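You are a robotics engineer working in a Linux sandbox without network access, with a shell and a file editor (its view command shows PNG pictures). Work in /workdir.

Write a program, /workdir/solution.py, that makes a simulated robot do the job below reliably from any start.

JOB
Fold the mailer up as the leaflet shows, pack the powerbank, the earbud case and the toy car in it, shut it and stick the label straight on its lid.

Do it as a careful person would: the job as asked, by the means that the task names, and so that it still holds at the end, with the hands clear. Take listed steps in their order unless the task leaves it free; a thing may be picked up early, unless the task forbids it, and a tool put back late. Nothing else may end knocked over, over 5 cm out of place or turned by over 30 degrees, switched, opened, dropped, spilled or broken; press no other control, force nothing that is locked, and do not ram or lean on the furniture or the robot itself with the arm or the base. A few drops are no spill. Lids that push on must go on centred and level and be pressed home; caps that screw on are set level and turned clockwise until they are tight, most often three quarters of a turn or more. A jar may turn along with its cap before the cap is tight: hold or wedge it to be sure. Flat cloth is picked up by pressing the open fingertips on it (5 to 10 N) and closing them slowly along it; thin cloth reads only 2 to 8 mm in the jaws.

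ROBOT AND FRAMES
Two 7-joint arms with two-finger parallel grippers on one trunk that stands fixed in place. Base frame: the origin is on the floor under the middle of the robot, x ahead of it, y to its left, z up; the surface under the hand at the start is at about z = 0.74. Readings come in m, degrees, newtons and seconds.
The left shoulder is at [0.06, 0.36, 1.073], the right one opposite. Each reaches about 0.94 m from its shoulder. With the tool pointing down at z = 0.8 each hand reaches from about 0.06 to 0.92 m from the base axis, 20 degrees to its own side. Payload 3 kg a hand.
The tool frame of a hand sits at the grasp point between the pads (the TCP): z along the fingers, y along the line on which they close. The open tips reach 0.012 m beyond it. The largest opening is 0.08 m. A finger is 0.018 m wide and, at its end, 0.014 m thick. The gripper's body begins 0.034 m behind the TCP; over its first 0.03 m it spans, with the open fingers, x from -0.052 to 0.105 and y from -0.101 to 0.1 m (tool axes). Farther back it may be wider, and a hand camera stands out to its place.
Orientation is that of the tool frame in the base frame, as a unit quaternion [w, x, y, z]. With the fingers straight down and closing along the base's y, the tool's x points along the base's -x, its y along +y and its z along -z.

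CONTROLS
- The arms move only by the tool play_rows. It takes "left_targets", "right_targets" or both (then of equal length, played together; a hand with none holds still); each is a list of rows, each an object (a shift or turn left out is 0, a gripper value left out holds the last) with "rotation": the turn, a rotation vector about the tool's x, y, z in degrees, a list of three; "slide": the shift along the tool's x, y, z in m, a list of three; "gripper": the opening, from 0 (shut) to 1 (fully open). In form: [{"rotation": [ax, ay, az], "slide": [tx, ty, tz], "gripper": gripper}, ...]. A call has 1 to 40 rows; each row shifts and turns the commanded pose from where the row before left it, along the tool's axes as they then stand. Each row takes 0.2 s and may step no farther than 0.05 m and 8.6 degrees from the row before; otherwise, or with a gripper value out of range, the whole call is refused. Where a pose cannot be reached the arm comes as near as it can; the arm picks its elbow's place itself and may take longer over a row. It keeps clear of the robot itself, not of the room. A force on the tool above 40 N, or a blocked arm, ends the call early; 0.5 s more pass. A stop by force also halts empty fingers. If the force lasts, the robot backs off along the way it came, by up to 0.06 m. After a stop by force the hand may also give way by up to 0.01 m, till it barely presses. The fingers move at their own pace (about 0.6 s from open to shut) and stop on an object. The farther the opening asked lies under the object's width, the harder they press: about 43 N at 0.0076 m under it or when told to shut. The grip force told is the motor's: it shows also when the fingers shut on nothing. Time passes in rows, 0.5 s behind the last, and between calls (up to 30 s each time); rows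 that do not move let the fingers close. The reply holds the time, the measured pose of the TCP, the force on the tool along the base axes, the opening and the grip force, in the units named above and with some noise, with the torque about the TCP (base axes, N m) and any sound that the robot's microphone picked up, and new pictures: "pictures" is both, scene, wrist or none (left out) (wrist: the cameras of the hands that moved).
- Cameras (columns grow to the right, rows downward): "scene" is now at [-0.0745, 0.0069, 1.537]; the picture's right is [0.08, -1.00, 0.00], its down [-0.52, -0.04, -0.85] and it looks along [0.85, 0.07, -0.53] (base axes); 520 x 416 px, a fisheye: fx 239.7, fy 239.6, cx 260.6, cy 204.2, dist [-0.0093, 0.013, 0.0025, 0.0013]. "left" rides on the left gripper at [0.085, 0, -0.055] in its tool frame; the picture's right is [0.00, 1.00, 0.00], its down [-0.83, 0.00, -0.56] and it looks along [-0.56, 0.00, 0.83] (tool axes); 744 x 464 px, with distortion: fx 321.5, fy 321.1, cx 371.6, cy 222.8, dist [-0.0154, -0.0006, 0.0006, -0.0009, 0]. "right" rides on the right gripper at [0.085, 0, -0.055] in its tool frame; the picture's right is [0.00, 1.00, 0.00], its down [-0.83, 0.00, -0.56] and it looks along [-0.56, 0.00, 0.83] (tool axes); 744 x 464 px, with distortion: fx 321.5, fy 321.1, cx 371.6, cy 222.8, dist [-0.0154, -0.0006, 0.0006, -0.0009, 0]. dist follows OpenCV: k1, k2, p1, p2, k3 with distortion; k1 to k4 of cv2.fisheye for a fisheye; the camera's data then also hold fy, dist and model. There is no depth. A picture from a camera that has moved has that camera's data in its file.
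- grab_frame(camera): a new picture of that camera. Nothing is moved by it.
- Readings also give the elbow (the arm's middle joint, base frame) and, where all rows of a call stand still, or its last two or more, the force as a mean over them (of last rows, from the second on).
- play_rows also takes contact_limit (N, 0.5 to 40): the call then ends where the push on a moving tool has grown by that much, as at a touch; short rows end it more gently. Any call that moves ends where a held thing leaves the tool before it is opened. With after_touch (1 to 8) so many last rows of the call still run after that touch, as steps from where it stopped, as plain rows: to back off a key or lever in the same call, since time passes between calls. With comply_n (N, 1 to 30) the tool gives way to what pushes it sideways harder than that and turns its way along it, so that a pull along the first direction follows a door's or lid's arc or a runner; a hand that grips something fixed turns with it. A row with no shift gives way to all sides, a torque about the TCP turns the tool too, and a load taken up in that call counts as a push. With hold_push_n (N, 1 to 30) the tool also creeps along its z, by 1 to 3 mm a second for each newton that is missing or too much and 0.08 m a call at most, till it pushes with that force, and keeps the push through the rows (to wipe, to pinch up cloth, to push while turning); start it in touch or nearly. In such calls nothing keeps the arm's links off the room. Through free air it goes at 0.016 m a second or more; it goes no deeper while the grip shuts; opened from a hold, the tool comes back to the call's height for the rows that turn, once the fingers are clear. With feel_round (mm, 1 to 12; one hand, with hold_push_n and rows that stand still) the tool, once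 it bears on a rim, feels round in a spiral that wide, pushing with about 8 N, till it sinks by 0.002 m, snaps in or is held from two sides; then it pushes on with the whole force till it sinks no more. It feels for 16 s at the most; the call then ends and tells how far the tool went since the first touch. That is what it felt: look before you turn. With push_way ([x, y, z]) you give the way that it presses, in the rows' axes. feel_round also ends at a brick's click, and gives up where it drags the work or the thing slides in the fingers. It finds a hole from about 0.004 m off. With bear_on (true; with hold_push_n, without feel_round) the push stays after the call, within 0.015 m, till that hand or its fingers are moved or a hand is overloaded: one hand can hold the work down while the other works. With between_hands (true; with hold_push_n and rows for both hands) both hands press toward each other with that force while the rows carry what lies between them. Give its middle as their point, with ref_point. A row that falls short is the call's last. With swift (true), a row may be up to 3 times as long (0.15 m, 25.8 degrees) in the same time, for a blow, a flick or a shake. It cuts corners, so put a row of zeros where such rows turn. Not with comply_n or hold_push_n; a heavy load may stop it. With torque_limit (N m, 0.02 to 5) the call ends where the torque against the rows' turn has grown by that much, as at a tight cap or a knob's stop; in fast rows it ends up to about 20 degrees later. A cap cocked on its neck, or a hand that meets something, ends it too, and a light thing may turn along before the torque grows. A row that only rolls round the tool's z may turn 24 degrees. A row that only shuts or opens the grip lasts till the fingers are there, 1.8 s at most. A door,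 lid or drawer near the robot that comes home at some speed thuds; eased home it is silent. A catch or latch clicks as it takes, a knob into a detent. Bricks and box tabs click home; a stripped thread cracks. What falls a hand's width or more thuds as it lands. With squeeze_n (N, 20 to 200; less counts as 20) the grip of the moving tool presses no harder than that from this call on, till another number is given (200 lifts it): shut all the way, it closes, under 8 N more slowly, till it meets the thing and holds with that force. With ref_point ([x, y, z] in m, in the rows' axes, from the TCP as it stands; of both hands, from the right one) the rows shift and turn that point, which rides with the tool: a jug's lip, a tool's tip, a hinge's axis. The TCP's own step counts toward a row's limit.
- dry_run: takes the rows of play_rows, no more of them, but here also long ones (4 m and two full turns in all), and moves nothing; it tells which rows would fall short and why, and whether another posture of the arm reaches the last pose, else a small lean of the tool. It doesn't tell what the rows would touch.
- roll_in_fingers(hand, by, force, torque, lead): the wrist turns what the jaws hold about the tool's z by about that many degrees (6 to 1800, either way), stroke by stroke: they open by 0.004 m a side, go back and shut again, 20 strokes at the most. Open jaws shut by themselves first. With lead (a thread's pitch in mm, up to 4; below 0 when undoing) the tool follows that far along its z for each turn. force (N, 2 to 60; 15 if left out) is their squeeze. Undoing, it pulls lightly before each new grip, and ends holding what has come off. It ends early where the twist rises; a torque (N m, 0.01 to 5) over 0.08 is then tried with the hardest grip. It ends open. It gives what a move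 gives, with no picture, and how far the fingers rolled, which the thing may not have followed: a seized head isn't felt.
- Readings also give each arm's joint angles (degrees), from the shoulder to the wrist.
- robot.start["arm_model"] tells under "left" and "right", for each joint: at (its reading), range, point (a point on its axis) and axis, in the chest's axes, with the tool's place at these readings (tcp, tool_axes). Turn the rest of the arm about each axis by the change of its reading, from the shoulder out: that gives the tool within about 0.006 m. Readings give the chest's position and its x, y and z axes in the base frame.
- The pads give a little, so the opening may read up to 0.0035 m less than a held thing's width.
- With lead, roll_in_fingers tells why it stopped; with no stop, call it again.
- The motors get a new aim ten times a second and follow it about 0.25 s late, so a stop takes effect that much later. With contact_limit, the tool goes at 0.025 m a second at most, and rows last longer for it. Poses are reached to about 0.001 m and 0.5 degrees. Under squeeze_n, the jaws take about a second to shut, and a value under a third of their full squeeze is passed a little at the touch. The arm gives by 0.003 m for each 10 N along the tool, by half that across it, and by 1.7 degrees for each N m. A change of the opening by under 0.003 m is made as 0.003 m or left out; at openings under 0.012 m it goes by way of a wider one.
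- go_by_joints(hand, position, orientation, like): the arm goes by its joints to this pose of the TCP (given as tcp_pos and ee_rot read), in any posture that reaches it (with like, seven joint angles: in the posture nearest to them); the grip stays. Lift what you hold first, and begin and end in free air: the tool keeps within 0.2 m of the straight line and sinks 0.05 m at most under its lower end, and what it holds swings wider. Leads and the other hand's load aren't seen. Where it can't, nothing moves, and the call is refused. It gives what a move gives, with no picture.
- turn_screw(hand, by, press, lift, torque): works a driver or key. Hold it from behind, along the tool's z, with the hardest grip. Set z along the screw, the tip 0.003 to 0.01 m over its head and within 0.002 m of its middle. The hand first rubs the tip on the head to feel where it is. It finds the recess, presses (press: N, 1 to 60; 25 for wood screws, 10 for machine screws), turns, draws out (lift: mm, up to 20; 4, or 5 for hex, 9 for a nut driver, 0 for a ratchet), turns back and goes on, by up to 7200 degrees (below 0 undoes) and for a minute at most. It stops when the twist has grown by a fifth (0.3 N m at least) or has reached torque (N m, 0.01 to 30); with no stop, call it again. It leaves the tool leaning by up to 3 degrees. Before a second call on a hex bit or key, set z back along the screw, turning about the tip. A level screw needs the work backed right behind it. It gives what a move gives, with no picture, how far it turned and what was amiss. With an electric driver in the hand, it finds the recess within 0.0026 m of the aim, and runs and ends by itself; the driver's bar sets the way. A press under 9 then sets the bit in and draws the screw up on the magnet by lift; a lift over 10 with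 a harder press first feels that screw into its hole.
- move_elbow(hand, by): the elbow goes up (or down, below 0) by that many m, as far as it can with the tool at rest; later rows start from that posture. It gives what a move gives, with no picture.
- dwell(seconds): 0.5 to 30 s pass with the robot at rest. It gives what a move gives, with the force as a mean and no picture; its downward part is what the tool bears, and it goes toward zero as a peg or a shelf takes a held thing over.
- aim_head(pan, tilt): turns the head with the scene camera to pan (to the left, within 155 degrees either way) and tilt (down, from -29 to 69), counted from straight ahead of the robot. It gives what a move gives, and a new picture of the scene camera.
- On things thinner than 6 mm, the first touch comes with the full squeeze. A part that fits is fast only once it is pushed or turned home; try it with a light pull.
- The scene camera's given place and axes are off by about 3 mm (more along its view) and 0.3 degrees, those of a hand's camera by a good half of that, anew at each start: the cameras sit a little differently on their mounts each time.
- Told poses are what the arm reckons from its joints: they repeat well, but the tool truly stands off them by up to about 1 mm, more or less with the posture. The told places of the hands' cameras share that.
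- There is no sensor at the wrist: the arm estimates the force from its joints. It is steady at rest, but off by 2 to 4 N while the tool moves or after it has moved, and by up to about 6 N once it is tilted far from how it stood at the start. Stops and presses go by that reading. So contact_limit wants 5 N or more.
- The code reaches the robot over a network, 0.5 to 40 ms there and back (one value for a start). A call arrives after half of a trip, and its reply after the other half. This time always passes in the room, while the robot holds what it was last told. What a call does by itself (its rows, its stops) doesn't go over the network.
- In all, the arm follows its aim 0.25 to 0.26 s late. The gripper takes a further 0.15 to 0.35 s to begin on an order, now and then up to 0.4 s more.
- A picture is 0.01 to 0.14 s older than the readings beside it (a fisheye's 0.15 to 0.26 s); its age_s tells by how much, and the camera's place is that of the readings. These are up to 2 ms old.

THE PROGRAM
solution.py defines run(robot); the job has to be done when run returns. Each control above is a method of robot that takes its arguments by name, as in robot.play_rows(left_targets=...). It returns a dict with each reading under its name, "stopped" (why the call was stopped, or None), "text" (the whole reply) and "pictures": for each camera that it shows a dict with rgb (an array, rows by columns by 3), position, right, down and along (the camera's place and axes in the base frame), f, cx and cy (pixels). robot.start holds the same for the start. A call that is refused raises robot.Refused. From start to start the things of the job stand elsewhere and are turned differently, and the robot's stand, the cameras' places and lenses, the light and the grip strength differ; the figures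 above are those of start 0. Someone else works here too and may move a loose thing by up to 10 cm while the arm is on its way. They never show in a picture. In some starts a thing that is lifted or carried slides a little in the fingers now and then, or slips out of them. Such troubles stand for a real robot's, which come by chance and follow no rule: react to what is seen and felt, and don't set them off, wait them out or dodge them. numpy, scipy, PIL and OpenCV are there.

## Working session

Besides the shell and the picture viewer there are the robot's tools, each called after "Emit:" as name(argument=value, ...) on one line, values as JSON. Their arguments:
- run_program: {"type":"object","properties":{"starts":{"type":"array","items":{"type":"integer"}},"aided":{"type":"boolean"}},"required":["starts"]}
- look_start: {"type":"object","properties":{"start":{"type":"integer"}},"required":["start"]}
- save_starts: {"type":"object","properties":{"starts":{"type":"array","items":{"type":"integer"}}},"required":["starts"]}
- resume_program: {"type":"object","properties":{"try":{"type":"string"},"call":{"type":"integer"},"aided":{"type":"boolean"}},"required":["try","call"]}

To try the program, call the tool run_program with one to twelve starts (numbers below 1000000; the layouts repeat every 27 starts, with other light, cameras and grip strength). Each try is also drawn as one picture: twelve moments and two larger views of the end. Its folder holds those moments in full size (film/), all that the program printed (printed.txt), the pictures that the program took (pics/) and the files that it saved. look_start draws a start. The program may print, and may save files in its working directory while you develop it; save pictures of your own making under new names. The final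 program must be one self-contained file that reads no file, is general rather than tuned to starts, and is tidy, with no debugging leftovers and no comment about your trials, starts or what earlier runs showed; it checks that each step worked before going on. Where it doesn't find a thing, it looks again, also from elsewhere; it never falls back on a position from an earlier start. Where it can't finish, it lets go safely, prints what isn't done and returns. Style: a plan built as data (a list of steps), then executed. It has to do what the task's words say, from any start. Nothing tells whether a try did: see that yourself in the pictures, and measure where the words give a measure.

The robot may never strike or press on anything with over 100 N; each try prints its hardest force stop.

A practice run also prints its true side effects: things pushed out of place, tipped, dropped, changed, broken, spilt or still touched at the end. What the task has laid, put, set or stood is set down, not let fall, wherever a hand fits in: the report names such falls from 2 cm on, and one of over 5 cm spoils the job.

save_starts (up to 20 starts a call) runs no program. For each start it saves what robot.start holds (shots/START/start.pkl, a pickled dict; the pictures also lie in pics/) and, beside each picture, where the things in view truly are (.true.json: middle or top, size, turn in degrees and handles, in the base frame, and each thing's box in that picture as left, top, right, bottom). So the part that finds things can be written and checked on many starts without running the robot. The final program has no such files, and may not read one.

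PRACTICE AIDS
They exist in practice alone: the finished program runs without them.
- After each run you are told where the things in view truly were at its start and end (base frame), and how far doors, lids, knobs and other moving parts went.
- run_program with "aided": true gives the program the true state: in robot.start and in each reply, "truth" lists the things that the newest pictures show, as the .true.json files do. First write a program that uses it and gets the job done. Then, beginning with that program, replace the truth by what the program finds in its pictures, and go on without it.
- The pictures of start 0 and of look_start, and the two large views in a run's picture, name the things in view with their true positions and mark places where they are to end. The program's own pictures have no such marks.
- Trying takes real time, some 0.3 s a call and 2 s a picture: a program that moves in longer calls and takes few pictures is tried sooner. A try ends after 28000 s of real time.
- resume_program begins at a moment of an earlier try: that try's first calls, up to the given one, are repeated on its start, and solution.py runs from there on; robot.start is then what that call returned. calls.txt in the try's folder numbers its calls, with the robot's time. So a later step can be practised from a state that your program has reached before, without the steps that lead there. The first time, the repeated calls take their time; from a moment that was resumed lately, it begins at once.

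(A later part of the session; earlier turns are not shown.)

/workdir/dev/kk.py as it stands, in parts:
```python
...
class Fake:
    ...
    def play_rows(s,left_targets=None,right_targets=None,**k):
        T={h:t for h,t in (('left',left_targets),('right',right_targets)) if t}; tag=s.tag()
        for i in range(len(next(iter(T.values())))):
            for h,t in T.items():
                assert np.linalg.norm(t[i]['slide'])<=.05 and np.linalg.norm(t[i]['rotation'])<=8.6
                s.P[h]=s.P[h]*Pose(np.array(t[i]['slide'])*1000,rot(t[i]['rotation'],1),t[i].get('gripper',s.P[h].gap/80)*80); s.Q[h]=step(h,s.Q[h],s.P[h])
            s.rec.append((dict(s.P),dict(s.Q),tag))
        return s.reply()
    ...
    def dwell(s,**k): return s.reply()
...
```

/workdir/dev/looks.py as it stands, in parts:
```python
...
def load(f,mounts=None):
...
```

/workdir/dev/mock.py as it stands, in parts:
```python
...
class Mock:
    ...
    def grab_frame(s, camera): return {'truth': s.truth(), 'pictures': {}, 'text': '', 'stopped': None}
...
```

```bash
cd /workdir && ./sum
```

```text
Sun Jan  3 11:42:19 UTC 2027
## 064_start0 | shut the lid call 351 t716 | err [ 0.5 -0.6] [1.2 1.4 0.8] q 0.82 Gave up (the lid stands at 68 degrees). Not done: shut the lid; peel the label off; lay th
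  [shut the lid call 351 ] TROUBLE call 367 the lid stands at 61 degrees [('check', 1625)] r [218.5 -30.6 201.8] l [218.6 -28.8 201.1]
  [shut the lid call 351 ] TROUBLE call 387 the lid stands at 63 degrees [('check', 1625)] r [216.8 -37.7 200.7] l [220.  -22.7 200.5]
  [shut the lid call 351 ] TROUBLE call 407 the lid stands at 68 degrees [('check', 1625)] r [217.8 -40.2 201.1] l [219.9 -18.1 200.1]
## 064_start1 | press the label on call 411 t850 | err [-0.3  0.6] [1.  2.  0.6] q 0.69 
  [shut the lid call 362 ] ! 367 ['row 22 (right hand): the held thing left the tool]
## 064_start16 | press the label on call 422 t867 | err [-0.5 -0.2] [1.3 1.6 0.7] q 0.65 
## 064_start22 | press the label on call 424 t896 | err [-0.5  0. ] [1.5 1.9 0.5] q 0.8 
## 064_start24 | press the label on call 446 t923 | err [-0.3  0.2] [1.2 1.9 0.6] q 0.68 
  [shut the lid call 397 ] ! 402 ['row 22 (right hand): the held thing left the tool]
## 064_start26 | press the label on call 413 t876 | err [ 0.3 -0.7] [1.3 1.4 0.6] q 0.82 
  [shut the lid call 366 ] ! 371 ['row 22 (right hand): the held thing left the tool]
## 064_start3 | press the label on call 416 t865 | err [-0.1 -0.7] [1.4 1.4 0.8] q 0.82 
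  [shut the lid call 368 ] ! 373 ['row 22 (right hand): the held thing left the tool]
## 064_start4 | crease the back wall call 122 t209 | err [18.5 86.7] [ 25.2 116.   73. ] q 0.0 Gave up (the mailer cannot be made out). Not done: crease the back wall; make room beside
  [crease the back wall c] ! 129 ['row 29 (right hand): passed its limit at 40 N ]
  [crease the back wall c] TROUBLE call 130 row 29 (right hand): passed its limit at 40 N (the readings are from after th [('crease_back_wall', 1141), ('follow', 260), ('go', 257)] r [ 39.3 -32.1  14.9] l [ 86.5  73.1 199.9]
  [crease the back wall c] ! 151 ['heard: thud']
  [crease the back wall c] TROUBLE call 182 the mailer cannot be made out [('check', 1622), ('look', 859)] r [317.1 264.  347.6] l [221.1 378.7 347.4]
  [crease the back wall c] TROUBLE call 244 the mailer cannot be made out [('check', 1622), ('look', 859)] r [317.4 264.3 347.9] l [220.1 378.3 348.6]
## 064_start5 | press the label on call 464 t946 | err [0.7 0.1] [2.  2.8 0.5] q 0.45 
  [start the back crease ] ! 135 ['row 21 (right hand): passed its limit at 51 N ]
  [start the back crease ] TROUBLE call 136 row 21 (right hand): passed its limit at 51 N (the readings are from after th [('start_back_crease', 1114), ('follow', 260), ('go', 257)] r [ 84.6 -58.7  72. ] l [ 86.6 161.3  15.2]
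  [pack the powerbank cal] ! 311 ["row 7 (left hand): changed by as much as was askeds line, as far along as the tool got"]
  [shut the lid call 418 ] ! 423 ['row 22 (right hand): the held thing left the tool]
## 064_start7 | press the label on call 439 t909 | err [0.5 0.8] [1.3 1.5 0.6] q 0.76 
## 064_start8 | make room beside the box call 207 t403 | err [ 0.3 -0. ] [1.  1.2 0.5] q 0.82 Gave up (stopped in row 5 (right hand): the force on the tool passed its limit at 50 N (th
  [crease the back wall c] ! 143 ['row 29 (right hand): passed its limit at 40 N ]
  [crease the back wall c] TROUBLE call 144 row 29 (right hand): passed its limit at 40 N (the readings are from after th [('crease_back_wall', 1141), ('follow', 260), ('go', 257)] r [ 38.6 -30.6  15.3] l [ 86.3  76.3 200.7]
  [crease the back wall c] ! 145 ['row 2 (right hand): passed its limit at 40 N ]
  [crease the back wall c] TROUBLE call 180 the back wall stands at 38 degrees [('check', 1625)] r [223.5 -27.6 201.3] l [199.3  81.  202. ]
  [make room beside the b] ! 210 ['row 5 (right hand): passed its limit at 48 N ]
  [make room beside the b] TROUBLE call 211 row 5 (right hand): passed its limit at 48 N (the readings are from after the [('<lambda>', 1597), ('slide_box', 1066), ('take_front_wall', 1050)] r [ -30.5 -120.    37.7] l [273.  162.  261.9]
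  [make room beside the b] ! 220 ['row 5 (right hand): passed its limit at 47 N ]
  [make room beside the b] TROUBLE call 221 row 5 (right hand): passed its limit at 47 N (the readings are from after the [('<lambda>', 1597), ('slide_box', 1066), ('take_front_wall', 1050)] r [ -30.1 -119.8   37.9] l [272.3 161.8 262.3]
  [make room beside the b] ! 230 ['row 5 (right hand): passed its limit at 50 N ]
  [make room beside the b] TROUBLE call 231 row 5 (right hand): passed its limit at 50 N (the readings are from after the [('<lambda>', 1597), ('slide_box', 1066), ('take_front_wall', 1050)] r [ -30.1 -119.8   37.8] l [272.7 161.3 262.1]
## 064_start9 | press the label on call 418 t873 | err [0.9 0.3] [1.6 1.  0.4] q 0.8 
```

```bash
cd /workdir && for s in 4 8 16 0; do grep -A7 "== start the back" runs/064_start$s/log.txt | cut -c1-170; done; ./tr 064_start4 123-133;  ./tr 064_start8 137-147; ./tr 064_start16 "crease the back"
```

```text
== start the back crease call 104 t166
    seen (405.5 17.7 -89.4) B=13 BW=13 FW=71 q0.93
      err 0.0 -0.3 -0.4
== crease the back wall call 122 t209
  ! 129 play_rows ['stopped in row 29 (right hand): the force on the tool passed its limit at 40 N (the readings are from after the stop); the commanded pose is now the m
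  TROUBLE call 130 stopped in row 29 (right hand): the force on the tool passed its limit at 40 N (the readings are from after th [('crease_back_wall', 1141), ('follow', 
    seen (326.2 -20.4 -77.9) B=26 BW=26 FW=73 q0.75
      err 0.5 -0.5 0.1 B-7 BW-7 FW+5
== start the back crease call 119 t198
    seen (476.6 42.1 -89.9) B=16 BW=16 FW=72 q0.97
      err 0.9 0.1 0.1
== crease the back wall call 136 t235
  ! 143 play_rows ['stopped in row 29 (right hand): the force on the tool passed its limit at 40 N (the readings are from after the stop); the commanded pose is now the m
  TROUBLE call 144 stopped in row 29 (right hand): the force on the tool passed its limit at 40 N (the readings are from after th [('crease_back_wall', 1141), ('follow', 
  ! 145 play_rows ['stopped in row 2 (right hand): the force on the tool passed its limit at 40 N (the readings are from after the stop); the commanded pose is now the me
    seen (394.7 10.0 -69.7) B=33 BW=33 FW=69 q0.96
== start the back crease call 119 t193
    seen (476.9 40.5 -90.1) B=15 BW=15 FW=71 q0.97
      err -0.1 -0.5 -0.1
== crease the back wall call 136 t230
    seen (477.7 40.1 -91.1) BW=67 FW=71 q0.94
      err -0.3 0.1 -0.1
== make room beside the box call 157 t287
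    seen (519.9 18.4 -90.0) BW=59 FW=71 q0.96
== start the back crease call 87 t136
    seen (470.2 59.5 -90.2) B=15 BW=15 FW=72 q0.96
      err 0.2 -0.5 -0.2
== crease the back wall call 104 t173
    seen (471.2 58.8 -91.3) BW=67 FW=72 q0.93
      err 0.2 -0.2 -0.3
== make room beside the box call 125 t231
    seen (510.5 127.4 -90.1) BW=62 FW=72 q0.95
# 064_start4
123 L[603.7 208.3 179.5] f[0 -0 1] w0 R[455.3 -199.8 201.5] f[-1 0 -1] w80
124 L[603.5 207.5 179.4] f[1 -2 0] w0 R[374.1 -22.4 35.0] f[0 -0 0] w80
125 L[603.6 207.7 179.3] f[0 -2 0] w0 R[374.1 -22.6 19.2] f[-1 -0 0] w80
126 L[603.4 207.6 179.5] f[0 -2 0] w0 R[373.5 -22.4 14.9] f[-4 -5 16] w80
127 L[683.0 137.3 66.7] f[-0 -2 1] w0 R[373.5 -22.4 14.9] f[-4 -5 16] w80
128 L[684.6 107.5 27.8] f[2 2 1] w0 R[374.3 -22.3 15.1] f[-2 -4 16] w80
129 L[477.4 104.9 200.1] f[2 -0 0] w0 R[373.8 -21.8 16.3] f[-2 -0 3] w80
130 L[477.6 105.0 199.9] f[2 -1 -1] w0 R[373.9 -21.9 14.9] f[-6 -3 19] w80
131 L[477.7 104.9 199.8] f[1 -1 0] w0 R[374.6 -23.1 57.6] f[-0 -1 -0] w80
132 L[477.3 143.6 232.4] f[-1 -2 -0] w0 R[374.7 -23.1 57.4] f[0 -2 -1] w80
133 L[454.7 236.4 202.0] f[2 -2 1] w80 R[455.1 -201.7 199.8] f[-0 0 -1] w80
# 064_start8
137 L[676.9 230.9 180.2] f[-2 -0 2] w0 R[455.4 -176.4 202.0] f[-0 -0 2] w80
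138 L[676.3 230.9 179.7] f[-2 0 2] w0 R[444.6 2.2 35.4] f[0 0 1] w80
139 L[676.4 231.1 179.6] f[-2 -0 2] w0 R[444.8 2.5 19.4] f[2 -0 1] w80
140 L[676.2 231.0 179.8] f[-2 0 2] w0 R[444.9 2.4 15.2] f[-2 -6 16] w80
141 L[754.8 160.0 73.4] f[-3 -2 1] w0 R[445.0 2.6 15.3] f[-2 -4 17] w80
142 L[754.8 128.5 32.6] f[1 3 2] w0 R[446.1 2.9 15.2] f[0 -4 14] w80
143 L[552.6 128.3 201.2] f[0 1 1] w0 R[446.2 3.5 16.4] f[-1 -0 4] w79
144 L[552.8 128.5 200.7] f[-0 1 0] w0 R[446.1 3.4 15.3] f[1 -2 16] w79
145 L[552.9 128.2 200.9] f[-0 1 1] w0 R[445.9 2.8 15.7] f[0 -1 2] w80
146 L[552.9 128.3 200.8] f[-0 0 2] w0 R[445.9 2.8 15.7] f[0 -1 1] w80
147 L[552.8 128.3 200.8] f[-0 0 2] w0 R[444.8 2.5 19.0] f[1 0 0] w80
# 064_start16
137 L[676.7 228.2 179.4] f[-1 0 0] w0 R[455.0 -177.3 201.3] f[0 -2 -2] w80
138 L[676.9 227.8 179.7] f[-0 0 -0] w0 R[445.5 0.9 35.3] f[-3 -1 -0] w80
139 L[677.0 227.9 179.6] f[-0 0 -0] w0 R[444.7 0.2 18.6] f[-2 -2 1] w80
140 L[676.7 227.9 179.8] f[-0 0 -0] w0 R[444.6 1.0 15.0] f[-5 -6 15] w80
141 L[755.7 157.4 70.2] f[-2 0 0] w0 R[444.6 1.0 15.0] f[-5 -5 15] w80
142 L[755.6 126.7 30.4] f[2 3 -1] w0 R[445.6 1.0 15.2] f[-2 -4 14] w80
143 L[532.7 126.2 201.2] f[2 -1 -1] w0 R[445.6 1.3 15.1] f[-2 -4 14] w80
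144 L[725.2 126.1 106.5] f[0 -0 1] w0 R[445.7 1.3 15.1] f[-2 -3 14] w80
145 L[725.2 126.2 105.3] f[-0 -0 1] w0 R[445.0 0.5 89.8] f[-1 -0 -2] w80
146 L[724.9 126.2 105.5] f[0 -1 1] w0 R[476.1 -174.7 34.9] f[-1 0 -2] w74
147 L[725.0 126.2 105.4] f[0 -1 0] w0 R[476.7 -174.6 19.2] f[0 -2 -2] w74
148 L[724.8 126.3 105.7] f[0 -1 0] w0 R[476.6 -174.7 15.0] f[-5 -2 19] w74
149 L[385.5 127.2 135.9] f[2 1 2] w0 R[477.1 -174.0 15.0] f[-3 -1 18] w74
150 L[672.0 126.0 161.9] f[0 -0 -0] w0 R[477.2 -174.0 15.0] f[-3 -1 18] w74
151 L[671.7 215.6 162.2] f[-1 -2 -0] w0 R[477.2 -174.0 15.0] f[-3 -2 18] w74
152 L[536.1 301.0 193.2] f[0 -1 0] w0 R[477.2 -174.0 15.0] f[-2 -1 17] w74
153 L[536.5 300.8 193.0] f[0 -1 0] w0 R[476.1 -174.9 107.0] f[-1 -0 -1] w74
154 L[454.1 260.5 201.9] f[1 -1 0] w80 R[454.9 -178.2 201.9] f[-1 -3 -3] w80
155 L[454.4 260.2 201.9] f[0 -1 -1] w80 R[455.1 -178.5 202.1] f[0 -3 0] w80
```

View /workdir/runs/064_start4/film.png

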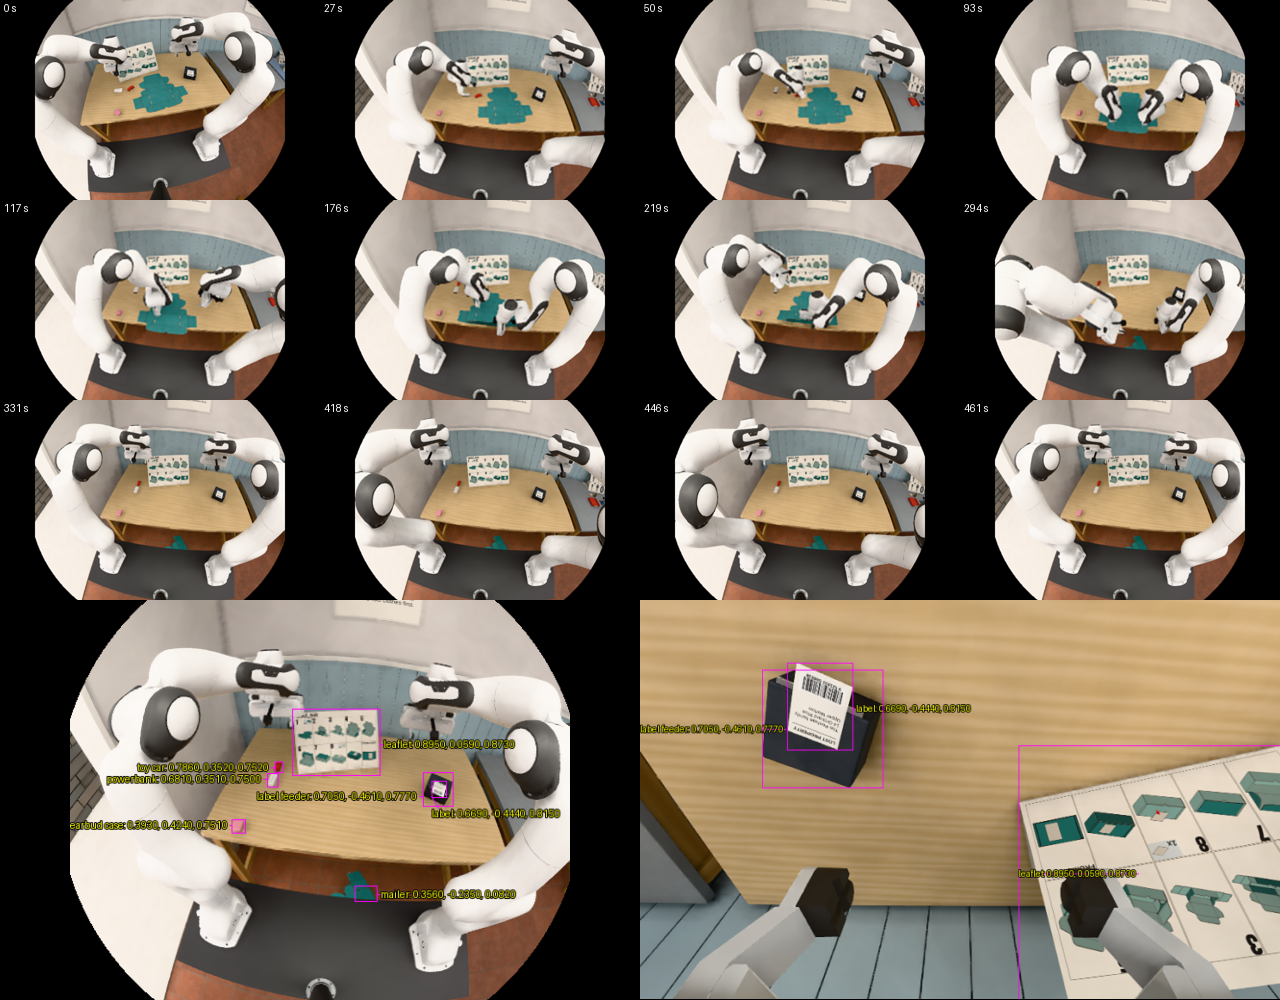

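```bash
cd /workdir && cat > solution.py <<'EOF'
import numpy as np
def run(robot):
    def show(r):
        print(r['clock'], np.round(np.array(r['right_tcp_pos'])*1000,1), r['right_ft_force'], r['right_ft_torque'], r['right_width'], r['right_grip_force'], r['left_ft_force'], r['stopped'])
    show(robot.start)
    for c in ('scene','left','right'):
        t=robot.grab_frame(camera=c)
    for i in range(3):
        show(robot.dwell(seconds=0.5))
    for i in range(3):
        show(robot.play_rows(left_targets=[{}]*3))
    print({x['name'][7:]:x.get('now',x.get('tilt')) for x in robot.grab_frame(camera='scene')['truth']})
EOF
```

```text
(no output)
```

Emit:
resume_program(try="064_start8", call=144, aided=true)

```text
start 8: the program ran to its end; ended at 266 s after 10 calls; force stops 1, the hardest at 40 N; side effects: post box is still touched; post box flap is still touched; picture: runs/065_start8/film.png
truly, at the start (base frame, m): mailer middle [0.499, -0.023, 0.741], turned 45.0 degrees; powerbank middle [0.471, 0.338, 0.75], turned -29.0 degrees; mailer inside top [0.496, -0.02, 0.743], turned 45.0 degrees; earbud case middle [0.431, 0.415, 0.751], turned -174.0 degrees; toy car middle [0.652, 0.292, 0.752], turned -107.0 degrees; label middle [0.56, -0.4, 0.815], turned -96.0 degrees; mailer right lid wing middle [0.455, 0.186, 0.741], turned to 0.0 degrees (shut 90.0, open 0.0); mailer tuck flap middle [0.314, 0.166, 0.741], turned to -0.0 degrees (shut 90.0, open 0.0); mailer front wall middle [0.563, -0.087, 0.741], turned to 0.0 degrees (shut 90.0, open 0.0); mailer right front ear middle [0.652, 0.002, 0.741], turned to -0.0 degrees (shut 90.0, open 0.0); mailer right back ear middle [0.527, 0.129, 0.741], turned to 0.0 degrees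 (shut 90.0, open 0.0); mailer lid middle [0.373, 0.105, 0.741], turned to -0.0 degrees (shut 90.0, open 0.0); mailer left front ear middle [0.472, -0.175, 0.741], turned to -0.0 degrees (shut 90.0, open 0.0); mailer back wall middle [0.436, 0.042, 0.741], turned to -0.0 degrees (shut 90.0, open 0.0); mailer right outer wall middle [0.595, 0.072, 0.741], turned to -0.0 degrees (shut 90.0, open 0.0); mailer right wall top middle [0.62, 0.096, 0.741], turned to 0.0 degrees (shut 90.0, open 0.0)
truly, at the end (base frame, m): mailer middle [0.47, 0.038, 0.741], turned -89.0 degrees; powerbank middle [0.529, 0.423, 0.75], turned 0.0 degrees; mailer inside top [0.474, 0.038, 0.743], turned -89.0 degrees; earbud case middle [0.431, 0.415, 0.751], turned -174.0 degrees; toy car middle [0.691, 0.347, 0.752], turned 180.0 degrees; label middle [0.56, -0.4, 0.815], turned -96.0 degrees; mailer front wall middle [0.401, 0.037, 0.771], turned to 71.4 degrees (shut 90.0, open 0.0); mailer left lid wing middle [0.536, 0.155, 0.862], turned to 0.3 degrees (shut 90.0, open 0.0); mailer tuck flap middle [0.539, 0.039, 0.947], turned to 0.7 degrees (shut 90.0, open 0.0); mailer back wall middle [0.534, 0.039, 0.773], turned to 82.1 degrees (shut 90.0, open 0.0); mailer right front ear middle [0.403, -0.089, 0.77], turned to -0.9 degrees (shut 90.0, open 0.0); mailer right outer wall middle [0.472, -0.097, 0.742], turned to 0.4 degrees (shut 90.0, open 0.0); mailer lid middle [0.538, 0.039, 0.861], turned to 7.3 degrees (shut 90.0, open 0.0); mailer right wall top middle [0.473, -0.132, 0.742], turned to 0.0 degrees (shut 90.0, open 0.0); mailer right lid wing middle [0.54, -0.076, 0.862], turned to 0.1 degrees (shut 90.0, open 0.0); mailer left front ear middle [0.399, 0.163, 0.77], turned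 to -0.9 degrees (shut 90.0, open 0.0)
truly, parts that move: mailer right lid wing turns from 90 (shut) to 0 (open) degrees: 0 at the start, 0 to 0.1 on the way, 0.1 at the end; mailer tuck flap turns from 90 (shut) to 0 (open) degrees: -0 at the start, -0 to 0.7 on the way, 0.7 at the end; mailer front wall turns from 90 (shut) to 0 (open) degrees: 0 at the start, 0 to 138.6 on the way, 71.4 at the end; mailer right front ear turns from 90 (shut) to 0 (open) degrees: -0 at the start, -3.8 to 0.1 on the way, -0.9 at the end; mailer right back ear turns from 90 (shut) to 0 (open) degrees: 0 at the start, 0 to 0.1 on the way, 0.1 at the end; mailer lid turns from 90 (shut) to 0 (open) degrees: -0 at the start, -0.2 to 7.5 on the way, 7.3 at the end; mailer left front ear turns from 90 (shut) to 0 (open) degrees: -0 at the start, -3.8 to -0 on the way, -0.9 at the end; mailer back wall turns from 90 (shut) to 0 (open) degrees: -0 at the start, -0 to 82.1 on the way, 82.1 at the end
260.1 [445.8   3.3 755.2] [0.7, -1.9, 15.6] [-0.09, 0.0, -0.11] 0.0794 0.0 [-0.4, 1.3, 0.1] None
261.1 [445.8   3.3 755.2] [0.6, -2.1, 15.6] [-0.08, -0.01, -0.11] 0.0794 0.1 [-0.3, 1.3, 0.1] None
262.1 [445.8   3.3 755.2] [0.8, -2.1, 15.5] [-0.07, 0.01, -0.1] 0.0794 0.0 [-0.2, 1.3, 0.2] None
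263.1 [445.8   3.3 755.2] [0.5, -1.9, 15.6] [-0.09, -0.01, -0.11] 0.0794 0.0 [-0.4, 1.3, 0.1] None
264.2 [445.8   3.3 755.2] [0.7, -1.8, 15.6] [-0.1, 0.01, -0.1] 0.0794 0.1 [-0.4, 1.3, 0.2] None
265.4 [445.8   3.3 755.2] [0.6, -1.8, 15.7] [-0.09, 0.0, -0.11] 0.0794 0.0 [-0.4, 1.2, 0.2] None
266.4 [445.8   3.3 755.2] [0.9, -1.9, 15.6] [-0.09, 0.01, -0.11] 0.0794 0.0 [-0.4, 1.2, 0.3] None
{'': 0, 'nk': 0, 'inside': None, 'case': 0, 'front wall': 71.4, 'left lid wing': 0.3, 'tuck flap': 0.7, 'back wall': 82.1, 'right front ear': -0.9, 'right outer wall': 0.4, 'lid': 7.3, 'right wall top': 0.0, 'right lid wing': 0.1, 'left front ear': -0.9}
```

```bash
cd /workdir && ls runs/065_start8/pics | tail -8; cat sheet; python3 - <<'EOF'
import pickle,numpy as np
for n,s,r in pickle.load(open('runs/064_start8/trace.pkl','rb')):
    if n in (143,144,145):
        k=r['call'][1]; 
        for key,v in k.items(): print(n,key,len(v),[ (np.round(np.array(x['slide'])*1000,1).tolist(),np.round(x['rotation'],1).tolist()) for x in v[-2:]])
EOF
```

```text
177_scene.json
177_scene.png
178_left.json
178_left.png
179_right.json
179_right.png
186_scene.json
186_scene.png
#!/usr/bin/env python3
# ./sheet cam [n_last] [x0 x1 y0 y1] [scale] [cols] [run]
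import sys,glob,cv2,numpy as np,os
a=sys.argv[1:]; d=sorted(glob.glob('/workdir/runs/'+os.environ.get('RUN','')+'*'))[-1]
fs=sorted(glob.glob(d+f'/pics/*_{a[0]}.png'),key=lambda f:int(os.path.basename(f).split('_')[0]))[-int(a[1]):]
x0,x1,y0,y1=map(int,a[2:6]) if len(a)>2 else (0,9999,0,9999); sc=float(a[6]) if len(a)>6 else 1; cols=int(a[7]) if len(a)>7 else 3
ims=[cv2.putText(cv2.resize(cv2.imread(f)[y0:y1,x0:x1],None,fx=sc,fy=sc,interpolation=cv2.INTER_CUBIC),os.path.basename(f),(3,14),0,.5,(0,0,255)) for f in fs]; ims+=[ims[0]*0]*(-len(ims)%cols)
cv2.imwrite('/workdir/v/a.png',np.vstack([np.hstack(ims[i:i+cols]) for i in range(0,len(ims),cols)]))
143 left_targets 29 [([0.5, 9.6, -0.4], [-0.9, -0.0, 0.7]), ([0.3, 9.7, 0.0], [-0.9, 0.0, 0.7])]
144 right_targets 7 [([0.2, -0.2, 1.1], [0.0, 0.0, -0.1]), ([0.2, -0.2, 1.1], [0.0, 0.0, -0.1])]
145 right_targets 10 [([0.0, -0.0, -5.0], [0.0, 0.0, 0.0]), ([0.0, -0.0, -5.0], [0.0, 0.0, 0.0])]
```

```bash
cd /workdir && grep -B4 -A16 "== start the back" runs/064_start5/log.txt | cut -c1-200; ./tr 064_start5 126-140; grep -B6 -A22 "== shut the lid" runs/064_start0/log.txt | cut -c1-200; ./tr 064_start0 352-364; ./tr 064_start1 "shut the lid"
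```

```text
      err 0.8 -0.4 0.3
== make room behind the blank call 117 t194
    seen (484.0 43.2 -90.0) FW=72 q0.95
      err 1.0 0.2 -0.0
== start the back crease call 127 t209
  ! 135 play_rows ['stopped in row 21 (right hand): the force on the tool passed its limit at 51 N (the readings are from after the stop); the commanded pose is now the measured one']
  TROUBLE call 136 stopped in row 21 (right hand): the force on the tool passed its limit at 51 N (the readings are from after th [('start_back_crease', 1114), ('follow', 260), ('go', 257)] r [ 84.6 -
    seen (489.0 40.7 -89.3) B=6 BW=6 FW=73 q0.97
      err 0.3 0.7 -0.3
    seen (490.9 40.4 -89.8) B=23 BW=23 FW=85 q0.79
      err 2.0 0.4 0.2 FW+13
== crease the back wall call 160 t285
    seen (491.7 39.5 -90.9) BW=67 FW=72 q0.92
      err 0.7 0.5 0.1
== make room beside the box call 181 t344
    seen (520.8 18.6 -90.0) BW=60 FW=72 q0.93
      err 0.8 -0.4 0.0
== fold the right ears in call 191 t359
    seen (522.3 19.3 -89.7) BW=55 RBE=87 FW=60 RFE=89 q0.95
      err 0.3 0.3 0.3
== fold the left ears in call 209 t403
# 064_start5
128 L[457.6 261.4 202.2] f[3 -1 -2] w80 R[413.3 -41.8 85.3] f[-1 -1 1] w48
129 L[457.7 261.5 202.2] f[3 -1 -2] w80 R[418.6 -42.1 52.7] f[-0 -0 1] w12
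130 L[457.6 261.5 202.2] f[3 -1 -2] w80 R[418.8 -41.7 53.9] f[1 0 3] w3
131 L[642.8 129.7 36.6] f[3 -2 1] w80 R[418.3 -42.1 54.0] f[-1 -2 4] w3
132 L[642.9 130.3 19.9] f[1 0 -1] w80 R[418.3 -42.0 54.0] f[-1 -2 4] w3
133 L[643.0 129.8 15.2] f[-4 2 10] w80 R[418.2 -42.2 54.0] f[-1 -1 5] w3
134 L[644.6 129.3 15.7] f[1 -0 9] w80 R[535.8 -44.3 134.5] f[-1 -3 2] w2
135 L[645.5 129.2 15.3] f[1 -1 -1] w80 R[423.1 -41.3 70.2] f[-2 -2 -1] w3
136 L[645.3 129.7 15.2] f[4 1 10] w79 R[425.2 -41.4 72.0] f[-0 -1 0] w3
137 L[645.3 129.7 15.2] f[4 1 10] w79 R[425.8 -41.6 72.0] f[0 -0 -1] w19
138 L[645.2 129.7 15.2] f[4 1 9] w79 R[420.6 -47.0 121.3] f[-0 -1 -1] w19
139 L[642.0 129.8 58.8] f[2 -1 -0] w80 R[420.6 -46.6 121.0] f[0 -2 -0] w19
140 L[457.7 262.7 200.6] f[2 -2 -1] w80 R[461.4 -176.3 202.3] f[0 -1 -2] w79
== crease the left wing call 327 t659
    seen (520.6 124.6 -90.7) BW=90 RBE=84 LBE=90 FW=97 RFE=90 LFE=88 TF=40 RLW=52 ROW=91 RWT=61 RIW=99 LLW=48 LOW=90 LWT=61 LIW=99 q0.88
      err 0.6 -1.4 0.3 FW+7 TF-4 RWT-19 LWT-20
== tuck the wings in call 339 t689
    seen (524.6 124.4 -90.7) BW=92 RBE=85 LBE=90 FW=97 RFE=90 LFE=89 L=23 TF=45 RLW=81 ROW=90 RWT=60 RIW=99 LLW=81 LOW=90 LWT=61 LIW=99 q0.87
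      err 0.6 -0.6 0.3 FW+7 RWT-20 LWT-21
== shut the lid call 351 t716
    seen (529.6 124.4 -90.0) BW=92 RBE=85 LBE=90 FW=97 RFE=90 LFE=89 L=61 TF=48 RLW=81 ROW=91 RWT=60 RIW=99 LLW=81 LOW=90 LWT=61 LIW=99 q0.87
      err 0.6 -0.6 0.0 FW+6 RLW-7 RWT-20 LLW-7 LWT-21
  TROUBLE call 367 the lid stands at 61 degrees [('check', 1625)] r [218.5 -30.6 201.8] l [218.6 -28.8 201.1]
    seen (529.5 124.8 -89.9) BW=92 RBE=85 LBE=90 FW=97 RFE=89 LFE=89 L=62 TF=48 RLW=81 ROW=91 RWT=60 RIW=99 LLW=81 LOW=90 LWT=61 LIW=99 q0.85
      err 0.5 -0.2 0.1 FW+6 RLW-7 RWT-20 LLW-7 LWT-21
    seen (535.3 124.1 -87.9) BW=92 RBE=85 LBE=90 FW=97 RFE=91 LFE=89 L=63 TF=47 RLW=81 ROW=91 RWT=61 RIW=99 LLW=81 LOW=91 LWT=61 LIW=99 q0.86
      err 0.3 -0.9 0.1 FW+5 RLW-7 RWT-20 LLW-7 LWT-21
  TROUBLE call 387 the lid stands at 63 degrees [('check', 1625)] r [216.8 -37.7 200.7] l [220.  -22.7 200.5]
    seen (535.6 124.2 -88.1) BW=92 RBE=85 LBE=90 FW=97 RFE=91 LFE=89 L=63 TF=47 RLW=81 ROW=91 RWT=61 RIW=99 LLW=81 LOW=91 LWT=61 LIW=99 q0.88
      err 0.6 -0.8 -0.1 FW+5 RLW-7 RWT-20 LLW-7 LWT-21
    seen (541.0 124.7 -86.8) BW=93 RBE=85 LBE=85 FW=97 RFE=90 LFE=89 L=68 TF=47 RLW=81 ROW=92 RWT=61 RIW=99 LLW=81 LOW=91 LWT=62 LIW=99 q0.88
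      err 1.0 -0.3 0.2 FW+6 RLW-7 RWT-19 LLW-8 LWT-20
  TROUBLE call 407 the lid stands at 68 degrees [('check', 1625)] r [217.8 -40.2 201.1] l [219.9 -18.1 200.1]
    seen (540.7 124.0 -86.7) BW=92 RBE=85 LBE=84 FW=97 RFE=90 LFE=90 L=68 TF=47 RLW=81 ROW=92 RWT=62 RIW=99 LLW=81 LOW=91 LWT=62 LIW=99 q0.88
      err 0.7 -1.0 0.3 FW+6 RLW-7 RWT-18 LLW-8 LWT-20
END
# 064_start0
352 L[614.0 195.0 49.5] f[2 -0 -0] w0 R[495.6 -92.0 261.8] f[-1 1 -1] w80
353 L[606.2 196.0 49.9] f[1 0 -0] w0 R[495.6 -92.1 261.7] f[-1 1 -0] w80
354 L[605.4 195.3 49.5] f[0 -1 -0] w0 R[536.7 140.1 192.8] f[-0 1 -1] w62
355 L[606.0 195.9 49.2] f[1 -1 -0] w0 R[496.9 139.6 137.7] f[-1 1 1] w62
356 L[606.3 196.3 49.4] f[3 -1 -1] w0 R[499.3 139.8 125.1] f[-5 -0 3] w41
357 L[606.4 196.3 49.4] f[4 -0 -1] w0 R[487.5 140.6 104.3] f[1 -2 23] w44
358 L[605.9 195.9 49.2] f[1 -1 -1] w0 R[475.8 139.6 88.0] f[2 1 1] w58
359 L[587.5 369.6 159.6] f[1 2 1] w0 R[476.0 139.7 87.5] f[-0 1 1] w58
360 L[587.6 369.1 159.8] f[0 1 1] w0 R[474.3 140.1 80.9] f[-3 -2 10] w60
361 L[587.5 369.1 159.8] f[0 1 1] w0 R[474.6 140.2 80.2] f[-4 -4 14] w60
362 L[587.8 369.2 159.5] f[0 1 1] w0 R[479.2 139.9 103.0] f[-1 1 -0] w61
363 L[587.9 369.3 159.4] f[0 1 1] w0 R[479.1 140.0 162.3] f[-1 0 -1] w61
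364 L[500.9 343.0 201.0] f[0 2 -0] w80 R[501.1 -94.2 201.7] f[-0 1 -2] w80
# 064_start1
363 L[611.5 184.9 50.5] f[1 -3 -3] w0 R[494.0 -103.5 260.9] f[1 3 1] w80
364 L[603.3 185.2 49.8] f[1 -2 -1] w0 R[494.1 -103.1 260.9] f[1 3 1] w80
365 L[603.5 185.1 50.1] f[2 -1 -1] w0 R[532.8 130.2 192.3] f[2 2 1] w62
366 L[603.4 185.2 50.1] f[2 -2 -2] w0 R[494.1 131.1 138.2] f[2 1 6] w62
367 L[604.3 186.3 50.2] f[5 -2 -2] w0 R[496.0 131.1 125.9] f[-2 -0 5] w41
368 L[604.2 186.3 50.2] f[5 0 -2] w0 R[496.0 131.1 125.9] f[-3 -1 5] w41
369 L[604.2 186.3 50.2] f[5 0 -2] w0 R[497.9 131.1 124.5] f[-3 0 6] w41
370 L[604.2 186.3 50.2] f[5 0 -2] w0 R[498.0 131.1 124.5] f[-3 0 6] w41
371 L[603.7 185.3 50.6] f[4 -0 -1] w0 R[483.4 131.1 92.4] f[-2 2 7] w42
372 L[603.4 184.6 50.3] f[3 -1 -2] w0 R[474.9 131.2 86.8] f[3 3 3] w58
373 L[588.4 358.8 160.7] f[0 -2 -1] w0 R[474.4 131.0 86.4] f[1 1 3] w58
374 L[588.5 358.9 160.5] f[0 -1 -1] w0 R[473.0 131.8 77.0] f[-1 0 4] w60
375 L[588.5 358.9 160.5] f[0 -1 -1] w0 R[473.0 131.6 75.0] f[-1 -0 6] w60
376 L[588.6 359.0 160.4] f[0 -1 -1] w0 R[477.1 131.0 101.1] f[3 1 1] w60
377 L[588.6 359.0 160.3] f[0 -1 -1] w0 R[477.8 130.6 162.3] f[1 1 -0] w60
378 L[496.7 333.5 201.3] f[1 -1 0] w80 R[499.5 -103.7 200.1] f[2 2 2] w79
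379 L[496.8 333.3 201.1] f[1 -0 -0] w80 R[496.7 -103.5 201.8] f[3 1 2] w79
```

```bash
cd /workdir && python3 - <<'EOF'
import pickle
rows=[r['call'][1]['left_targets'] for n,s,r in pickle.load(open('runs/064_start8/trace.pkl','rb')) if n==143][0]
open('solution.py','w').write('''import numpy as np
ROWS=%r
def run(robot):
    def show(r):
        t={x['name'][7:]:x for x in robot.grab_frame(camera='scene')['truth']}
        print(r['clock'], np.round(np.array(r['right_tcp_pos'])*1000,1), r['right_ft_force'], np.round(np.array(r['left_tcp_pos'])*1000,1), r['left_ft_force'], r['stopped'], t['']['centre'], t['']['yaw'], [t.get(n,{}).get('now') for n in ('back wall','lid','tuck flap')])
    show(robot.start)
    show(robot.play_rows(left_targets=ROWS[:24]))
    for r in ROWS[24:]: show(robot.play_rows(left_targets=[r]))
''' % rows)
EOF
```

```text
(no output)
```

Emit:
resume_program(try="064_start8", call=142, aided=true)

```text
start 8: the program ran to its end; ended at 261 s after 13 calls; force stops 0; side effects: post box is still touched; post box flap is still touched; picture: runs/066_start8/film.png
truly, at the start (base frame, m): mailer middle [0.499, -0.023, 0.741], turned 45.0 degrees; powerbank middle [0.471, 0.338, 0.75], turned -29.0 degrees; mailer inside top [0.496, -0.02, 0.743], turned 45.0 degrees; earbud case middle [0.431, 0.415, 0.751], turned -174.0 degrees; toy car middle [0.652, 0.292, 0.752], turned -107.0 degrees; label middle [0.56, -0.4, 0.815], turned -96.0 degrees; mailer right lid wing middle [0.455, 0.186, 0.741], turned to 0.0 degrees (shut 90.0, open 0.0); mailer tuck flap middle [0.314, 0.166, 0.741], turned to -0.0 degrees (shut 90.0, open 0.0); mailer front wall middle [0.563, -0.087, 0.741], turned to 0.0 degrees (shut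 90.0, open 0.0); mailer right front ear middle [0.652, 0.002, 0.741], turned to -0.0 degrees (shut 90.0, open 0.0); mailer right back ear middle [0.527, 0.129, 0.741], turned to 0.0 degrees (shut 90.0, open 0.0); mailer lid middle [0.373, 0.105, 0.741], turned to -0.0 degrees (shut 90.0, open 0.0); mailer left front ear middle [0.472, -0.175, 0.741], turned to -0.0 degrees (shut 90.0, open 0.0); mailer back wall middle [0.436, 0.042, 0.741], turned to -0.0 degrees (shut 90.0, open 0.0); mailer right outer wall middle [0.595, 0.072, 0.741], turned to -0.0 degrees (shut 90.0, open 0.0); mailer right wall top middle [0.62, 0.096, 0.741], turned to 0.0 degrees (shut 90.0, open 0.0)
truly, at the end (base frame, m): mailer middle [0.479, 0.041, 0.741], turned -92.0 degrees; powerbank middle [0.529, 0.423, 0.75], turned 0.0 degrees; mailer inside top [0.483, 0.041, 0.743], turned -92.0 degrees; earbud case middle [0.431, 0.415, 0.751], turned -174.0 degrees; toy car middle [0.691, 0.347, 0.752], turned 180.0 degrees; label middle [0.56, -0.4, 0.815], turned -96.0 degrees; mailer front wall middle [0.41, 0.043, 0.771], turned to 71.9 degrees (shut 90.0, open 0.0); mailer left lid wing middle [0.53, 0.155, 0.862], turned to 0.3 degrees (shut 90.0, open 0.0); mailer tuck flap middle [0.512, 0.04, 0.945], turned to 0.7 degrees (shut 90.0, open 0.0); mailer right front ear middle [0.406, -0.083, 0.77], turned to -0.9 degrees (shut 90.0, open 0.0); mailer back wall middle [0.537, 0.04, 0.773], turned to 91.4 degrees (shut 90.0, open 0.0); mailer right outer wall middle [0.475, -0.094, 0.742], turned to 0.3 degrees (shut 90.0, open 0.0); mailer lid middle [0.527, 0.04, 0.861], turned to 8.1 degrees (shut 90.0, open 0.0); mailer right back ear middle [0.533, -0.086, 0.772], turned to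 0.1 degrees (shut 90.0, open 0.0); mailer right wall top middle [0.474, -0.128, 0.742], turned to 0.0 degrees (shut 90.0, open 0.0); mailer right lid wing middle [0.523, -0.075, 0.862], turned to 0.1 degrees (shut 90.0, open 0.0)
truly, parts that move: mailer right lid wing turns from 90 (shut) to 0 (open) degrees: 0 at the start, 0 to 0.1 on the way, 0.1 at the end; mailer tuck flap turns from 90 (shut) to 0 (open) degrees: -0 at the start, -0 to 0.8 on the way, 0.7 at the end; mailer front wall turns from 90 (shut) to 0 (open) degrees: 0 at the start, 0 to 138.6 on the way, 71.9 at the end; mailer right front ear turns from 90 (shut) to 0 (open) degrees: -0 at the start, -3.8 to 0.1 on the way, -0.9 at the end; mailer right back ear turns from 90 (shut) to 0 (open) degrees: 0 at the start, 0 to 0.1 on the way, 0.1 at the end; mailer lid turns from 90 (shut) to 0 (open) degrees: -0 at the start, -0.2 to 9.7 on the way, 8.1 at the end; mailer left front ear turns from 90 (shut) to 0 (open) degrees: -0 at the start, -3.8 to -0 on the way, -1 at the end; mailer back wall turns from 90 (shut) to 0 (open) degrees: -0 at the start, -0 to 91.4 on the way, 91.4 at the end
252.0 [445.6   3.  755.3] [0.1, -3.5, 14.2] [755.1 128.7 772.8] [0.9, 3.4, 2.1] None [0.56, -0.4, 0.815] -96.0 [13.5, -0.2, 0.0]
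257.3 [445.9   3.  755.3] [1.1, -3.4, 14.0] [582.5 128.3 937.5] [2.7, 2.0, -0.1] None [0.56, -0.4, 0.815] -96.0 [75.6, 9.7, 0.8]
258.0 [445.9   3.  755.3] [0.8, -3.8, 14.5] [572.4 128.2 938.7] [2.9, 2.8, -0.3] None [0.56, -0.4, 0.815] -96.0 [78.5, 9.7, 0.8]
258.7 [445.8   3.1 755.3] [0.5, -3.6, 14.8] [561.  128.6 939.6] [2.1, 3.8, 0.8] None [0.56, -0.4, 0.815] -96.0 [82.3, 8.9, 0.4]
259.4 [445.8   3.1 755.4] [0.5, -3.8, 14.5] [552.4 128.1 940.7] [3.3, 2.2, -1.2] None [0.56, -0.4, 0.815] -96.0 [85.1, 8.5, 0.0]
260.2 [445.7   3.1 755.2] [0.5, -3.1, 15.0] [542.2 127.1 941.5] [1.7, -1.3, -0.5] None [0.56, -0.4, 0.815] -96.0 [88.5, 8.3, 0.7]
260.9 [445.7   3.2 755.3] [0.7, -3.4, 14.4] [532.9 127.4 941.5] [2.1, -1.1, 0.1] None [0.56, -0.4, 0.815] -96.0 [91.4, 8.1, 0.7]
```

```bash
cd /workdir && for s in 1 16 24 5 7; do awk '/^==/{s=$0} /q0\.[0-7]/{print FILENAME, s; print; getline; print}' runs/064_start$s/log.txt | cut -c1-190; done; ./tr 064_start5 305-322
```

```text
runs/064_start1/log.txt == roll the left wall over call 227 t469
    seen (515.0 108.9 -90.0) BW=89 RBE=83 LBE=86 FW=99 RFE=90 LFE=90 ROW=88 RWT=64 RIW=99 LOW=90 LWT=66 LIW=99 q0.79
      err -1.0 0.9 0.0 FW+10 RWT-17 LWT-23 LIW+8
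runs/064_start1/log.txt == crease the tuck flap call 315 t623
    seen (519.0 110.0 -89.9) BW=92 RBE=84 LBE=89 FW=98 RFE=90 LFE=92 TF=45 ROW=89 RWT=62 RIW=99 LOW=91 LWT=62 LIW=99 q0.69
      err -1.0 2.0 0.1 FW+9 RWT-19 LWT-27 LIW+8
runs/064_start1/log.txt == crease the right wing call 325 t646
    seen (519.4 111.5 -90.0) BW=90 RBE=83 LBE=88 FW=98 RFE=90 LFE=92 TF=40 RLW=47 ROW=88 RWT=62 RIW=99 LOW=92 LWT=61 LIW=99 q0.73
      err -0.6 1.5 0.0 FW+9 TF-5 RLW-3 RWT-19 LWT-27 LIW+8
runs/064_start1/log.txt == crease the left wing call 337 t678
    seen (519.0 113.2 -89.8) BW=90 RBE=84 LBE=87 FW=98 RFE=91 LFE=92 TF=42 RLW=47 ROW=89 RWT=62 RIW=99 LLW=51 LOW=91 LWT=60 LIW=99 q0.75
      err -1.0 1.2 0.2 FW+9 TF-3 RWT-19 LWT-28 LIW+8
runs/064_start16/log.txt == clear the work area call 3 t2
    seen (604.5 35.2 175.9)  q0.69
      err -0.5 -2.8 -0.1
runs/064_start16/log.txt == lay the blank square at the edge call 43 t59
    seen (595.1 32.6 -149.6)  q0.65
      err -1.9 -4.4 -0.6
runs/064_start16/log.txt == lay the blank square at the edge call 43 t59
    seen (435.5 30.2 -101.3)  q0.75
      err -1.5 -5.8 -0.3
runs/064_start16/log.txt == lay the blank square at the edge call 43 t59
    seen (416.3 19.2 -91.7)  q0.74
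      err -1.7 -4.8 0.3
runs/064_start24/log.txt == lay the blank square at the edge call 43 t60
    seen (492.8 99.0 164.9)  q0.69
      err 0.8 -1.0 -0.1
runs/064_start24/log.txt == lay the blank square at the edge call 43 t60
    seen (475.9 98.6 -157.1)  q0.68
      err -1.1 -0.4 0.9
runs/064_start24/log.txt == lay the blank square at the edge call 43 t60
    seen (408.9 28.2 -102.9)  q0.76
      err 0.9 -0.8 0.1
runs/064_start24/log.txt == lay the blank square at the edge call 43 t60
    seen (402.0 19.1 -92.4)  q0.76
      err 0.0 -0.9 0.6
runs/064_start24/log.txt == crease the tuck flap call 349 t697
    seen (525.4 119.0 -90.7) BW=92 RBE=85 LBE=86 FW=94 RFE=90 LFE=91 TF=44 ROW=89 RWT=61 RIW=99 LOW=90 LWT=61 LIW=99 q0.76
      err -0.6 1.0 0.3 FW+5 RWT-20 LWT-29 LIW+9
runs/064_start5/log.txt == clear the work area call 3 t2
    seen (628.0 -140.0 0.0)  q0.45
      err 2.0 4.0 -2.0
runs/064_start5/log.txt == clear the work area call 3 t2
    seen (626.9 -141.5 2.5)  q0.57
      err 0.9 2.5 0.5
runs/064_start5/log.txt == lay the blank square at the edge call 50 t66
    seen (494.8 -31.3 -35.8)  q0.58
      err 2.8 1.7 0.2
runs/064_start5/log.txt == lay the blank square at the edge call 50 t66
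    seen (464.3 3.1 -76.4)  q0.78
      err 0.3 -1.9 -0.4
runs/064_start5/log.txt == start the back crease call 127 t209
    seen (490.9 40.4 -89.8) B=23 BW=23 FW=85 q0.79
      err 2.0 0.4 0.2 FW+13
runs/064_start7/log.txt == crease the tuck flap call 349 t688
    seen (528.5 19.7 -90.4) BW=92 RBE=88 LBE=90 FW=95 RFE=90 LFE=92 TF=45 ROW=91 RWT=61 RIW=99 LOW=89 LWT=61 LIW=99 q0.78
      err 0.5 0.7 -0.4 FW+6 RWT-21 LWT-25 LIW+6
runs/064_start7/log.txt == crease the right wing call 359 t712
    seen (528.5 20.4 -90.6) BW=90 RBE=86 LBE=90 FW=96 RFE=90 LFE=92 TF=38 RLW=47 ROW=90 RWT=60 RIW=99 LOW=90 LWT=61 LIW=99 q0.76
      err -0.5 1.4 -0.6 FW+6 TF-7 RLW-3 RWT-21 LWT-25 LIW+6
runs/064_start7/log.txt == tuck the wings in call 381 t773
    seen (531.9 22.4 -91.4) BW=92 RBE=88 LBE=90 FW=96 RFE=90 LFE=90 L=23 TF=47 RLW=80 ROW=91 RWT=59 RIW=99 LLW=80 LOW=90 LWT=60 LIW=99 q0.76
      err -0.1 0.4 -0.4 FW+7 RLW-3 RWT-21 LLW-3 LWT-26 LIW+6
# 064_start5
305 L[528.6 423.6 79.5] f[3 -0 -3] w52 R[527.3 -280.5 261.7] f[0 -1 -0] w80
306 L[548.5 423.3 85.5] f[1 -2 -1] w80 R[526.8 -280.6 261.8] f[2 -0 0] w80
308 L[601.1 470.5 105.6] f[2 -2 -0] w80 R[527.1 -280.8 261.9] f[2 -1 0] w80
310 L[597.9 444.1 46.2] f[1 -1 -0] w52 R[527.2 -280.4 261.7] f[1 -1 -0] w80
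311 L[599.1 444.7 35.2] f[0 0 -0] w52 R[527.2 -280.4 261.8] f[1 -0 -0] w80
312 L[597.9 444.2 95.2] f[2 -1 -1] w52 R[527.3 -280.3 261.7] f[2 -1 -0] w80
313 L[627.1 420.6 107.0] f[2 -2 -1] w80 R[527.0 -280.4 261.8] f[0 -0 -1] w80
315 L[595.9 445.4 47.7] f[3 -1 0] w52 R[527.2 -280.5 261.7] f[1 -1 -0] w80
316 L[596.3 445.6 21.3] f[1 -2 -0] w52 R[527.1 -280.4 261.8] f[1 -2 -0] w80
317 L[596.2 445.6 21.2] f[1 -2 -1] w36 R[527.2 -280.4 261.7] f[1 -1 0] w80
318 L[595.7 445.8 32.9] f[1 -2 -2] w36 R[527.2 -280.4 261.7] f[1 -1 -0] w80
319 L[596.0 445.9 121.4] f[2 0 -3] w36 R[527.3 -280.4 261.7] f[1 -1 0] w80
320 L[508.0 308.8 121.3] f[3 -0 -2] w36 R[527.3 -280.3 261.6] f[2 -1 -1] w80
321 L[510.3 14.7 120.8] f[2 -2 -3] w36 R[527.2 -280.4 261.8] f[1 -1 0] w80
322 L[526.4 15.1 101.6] f[1 -0 -3] w36 R[527.0 -280.1 261.8] f[1 -1 -1] w80
```

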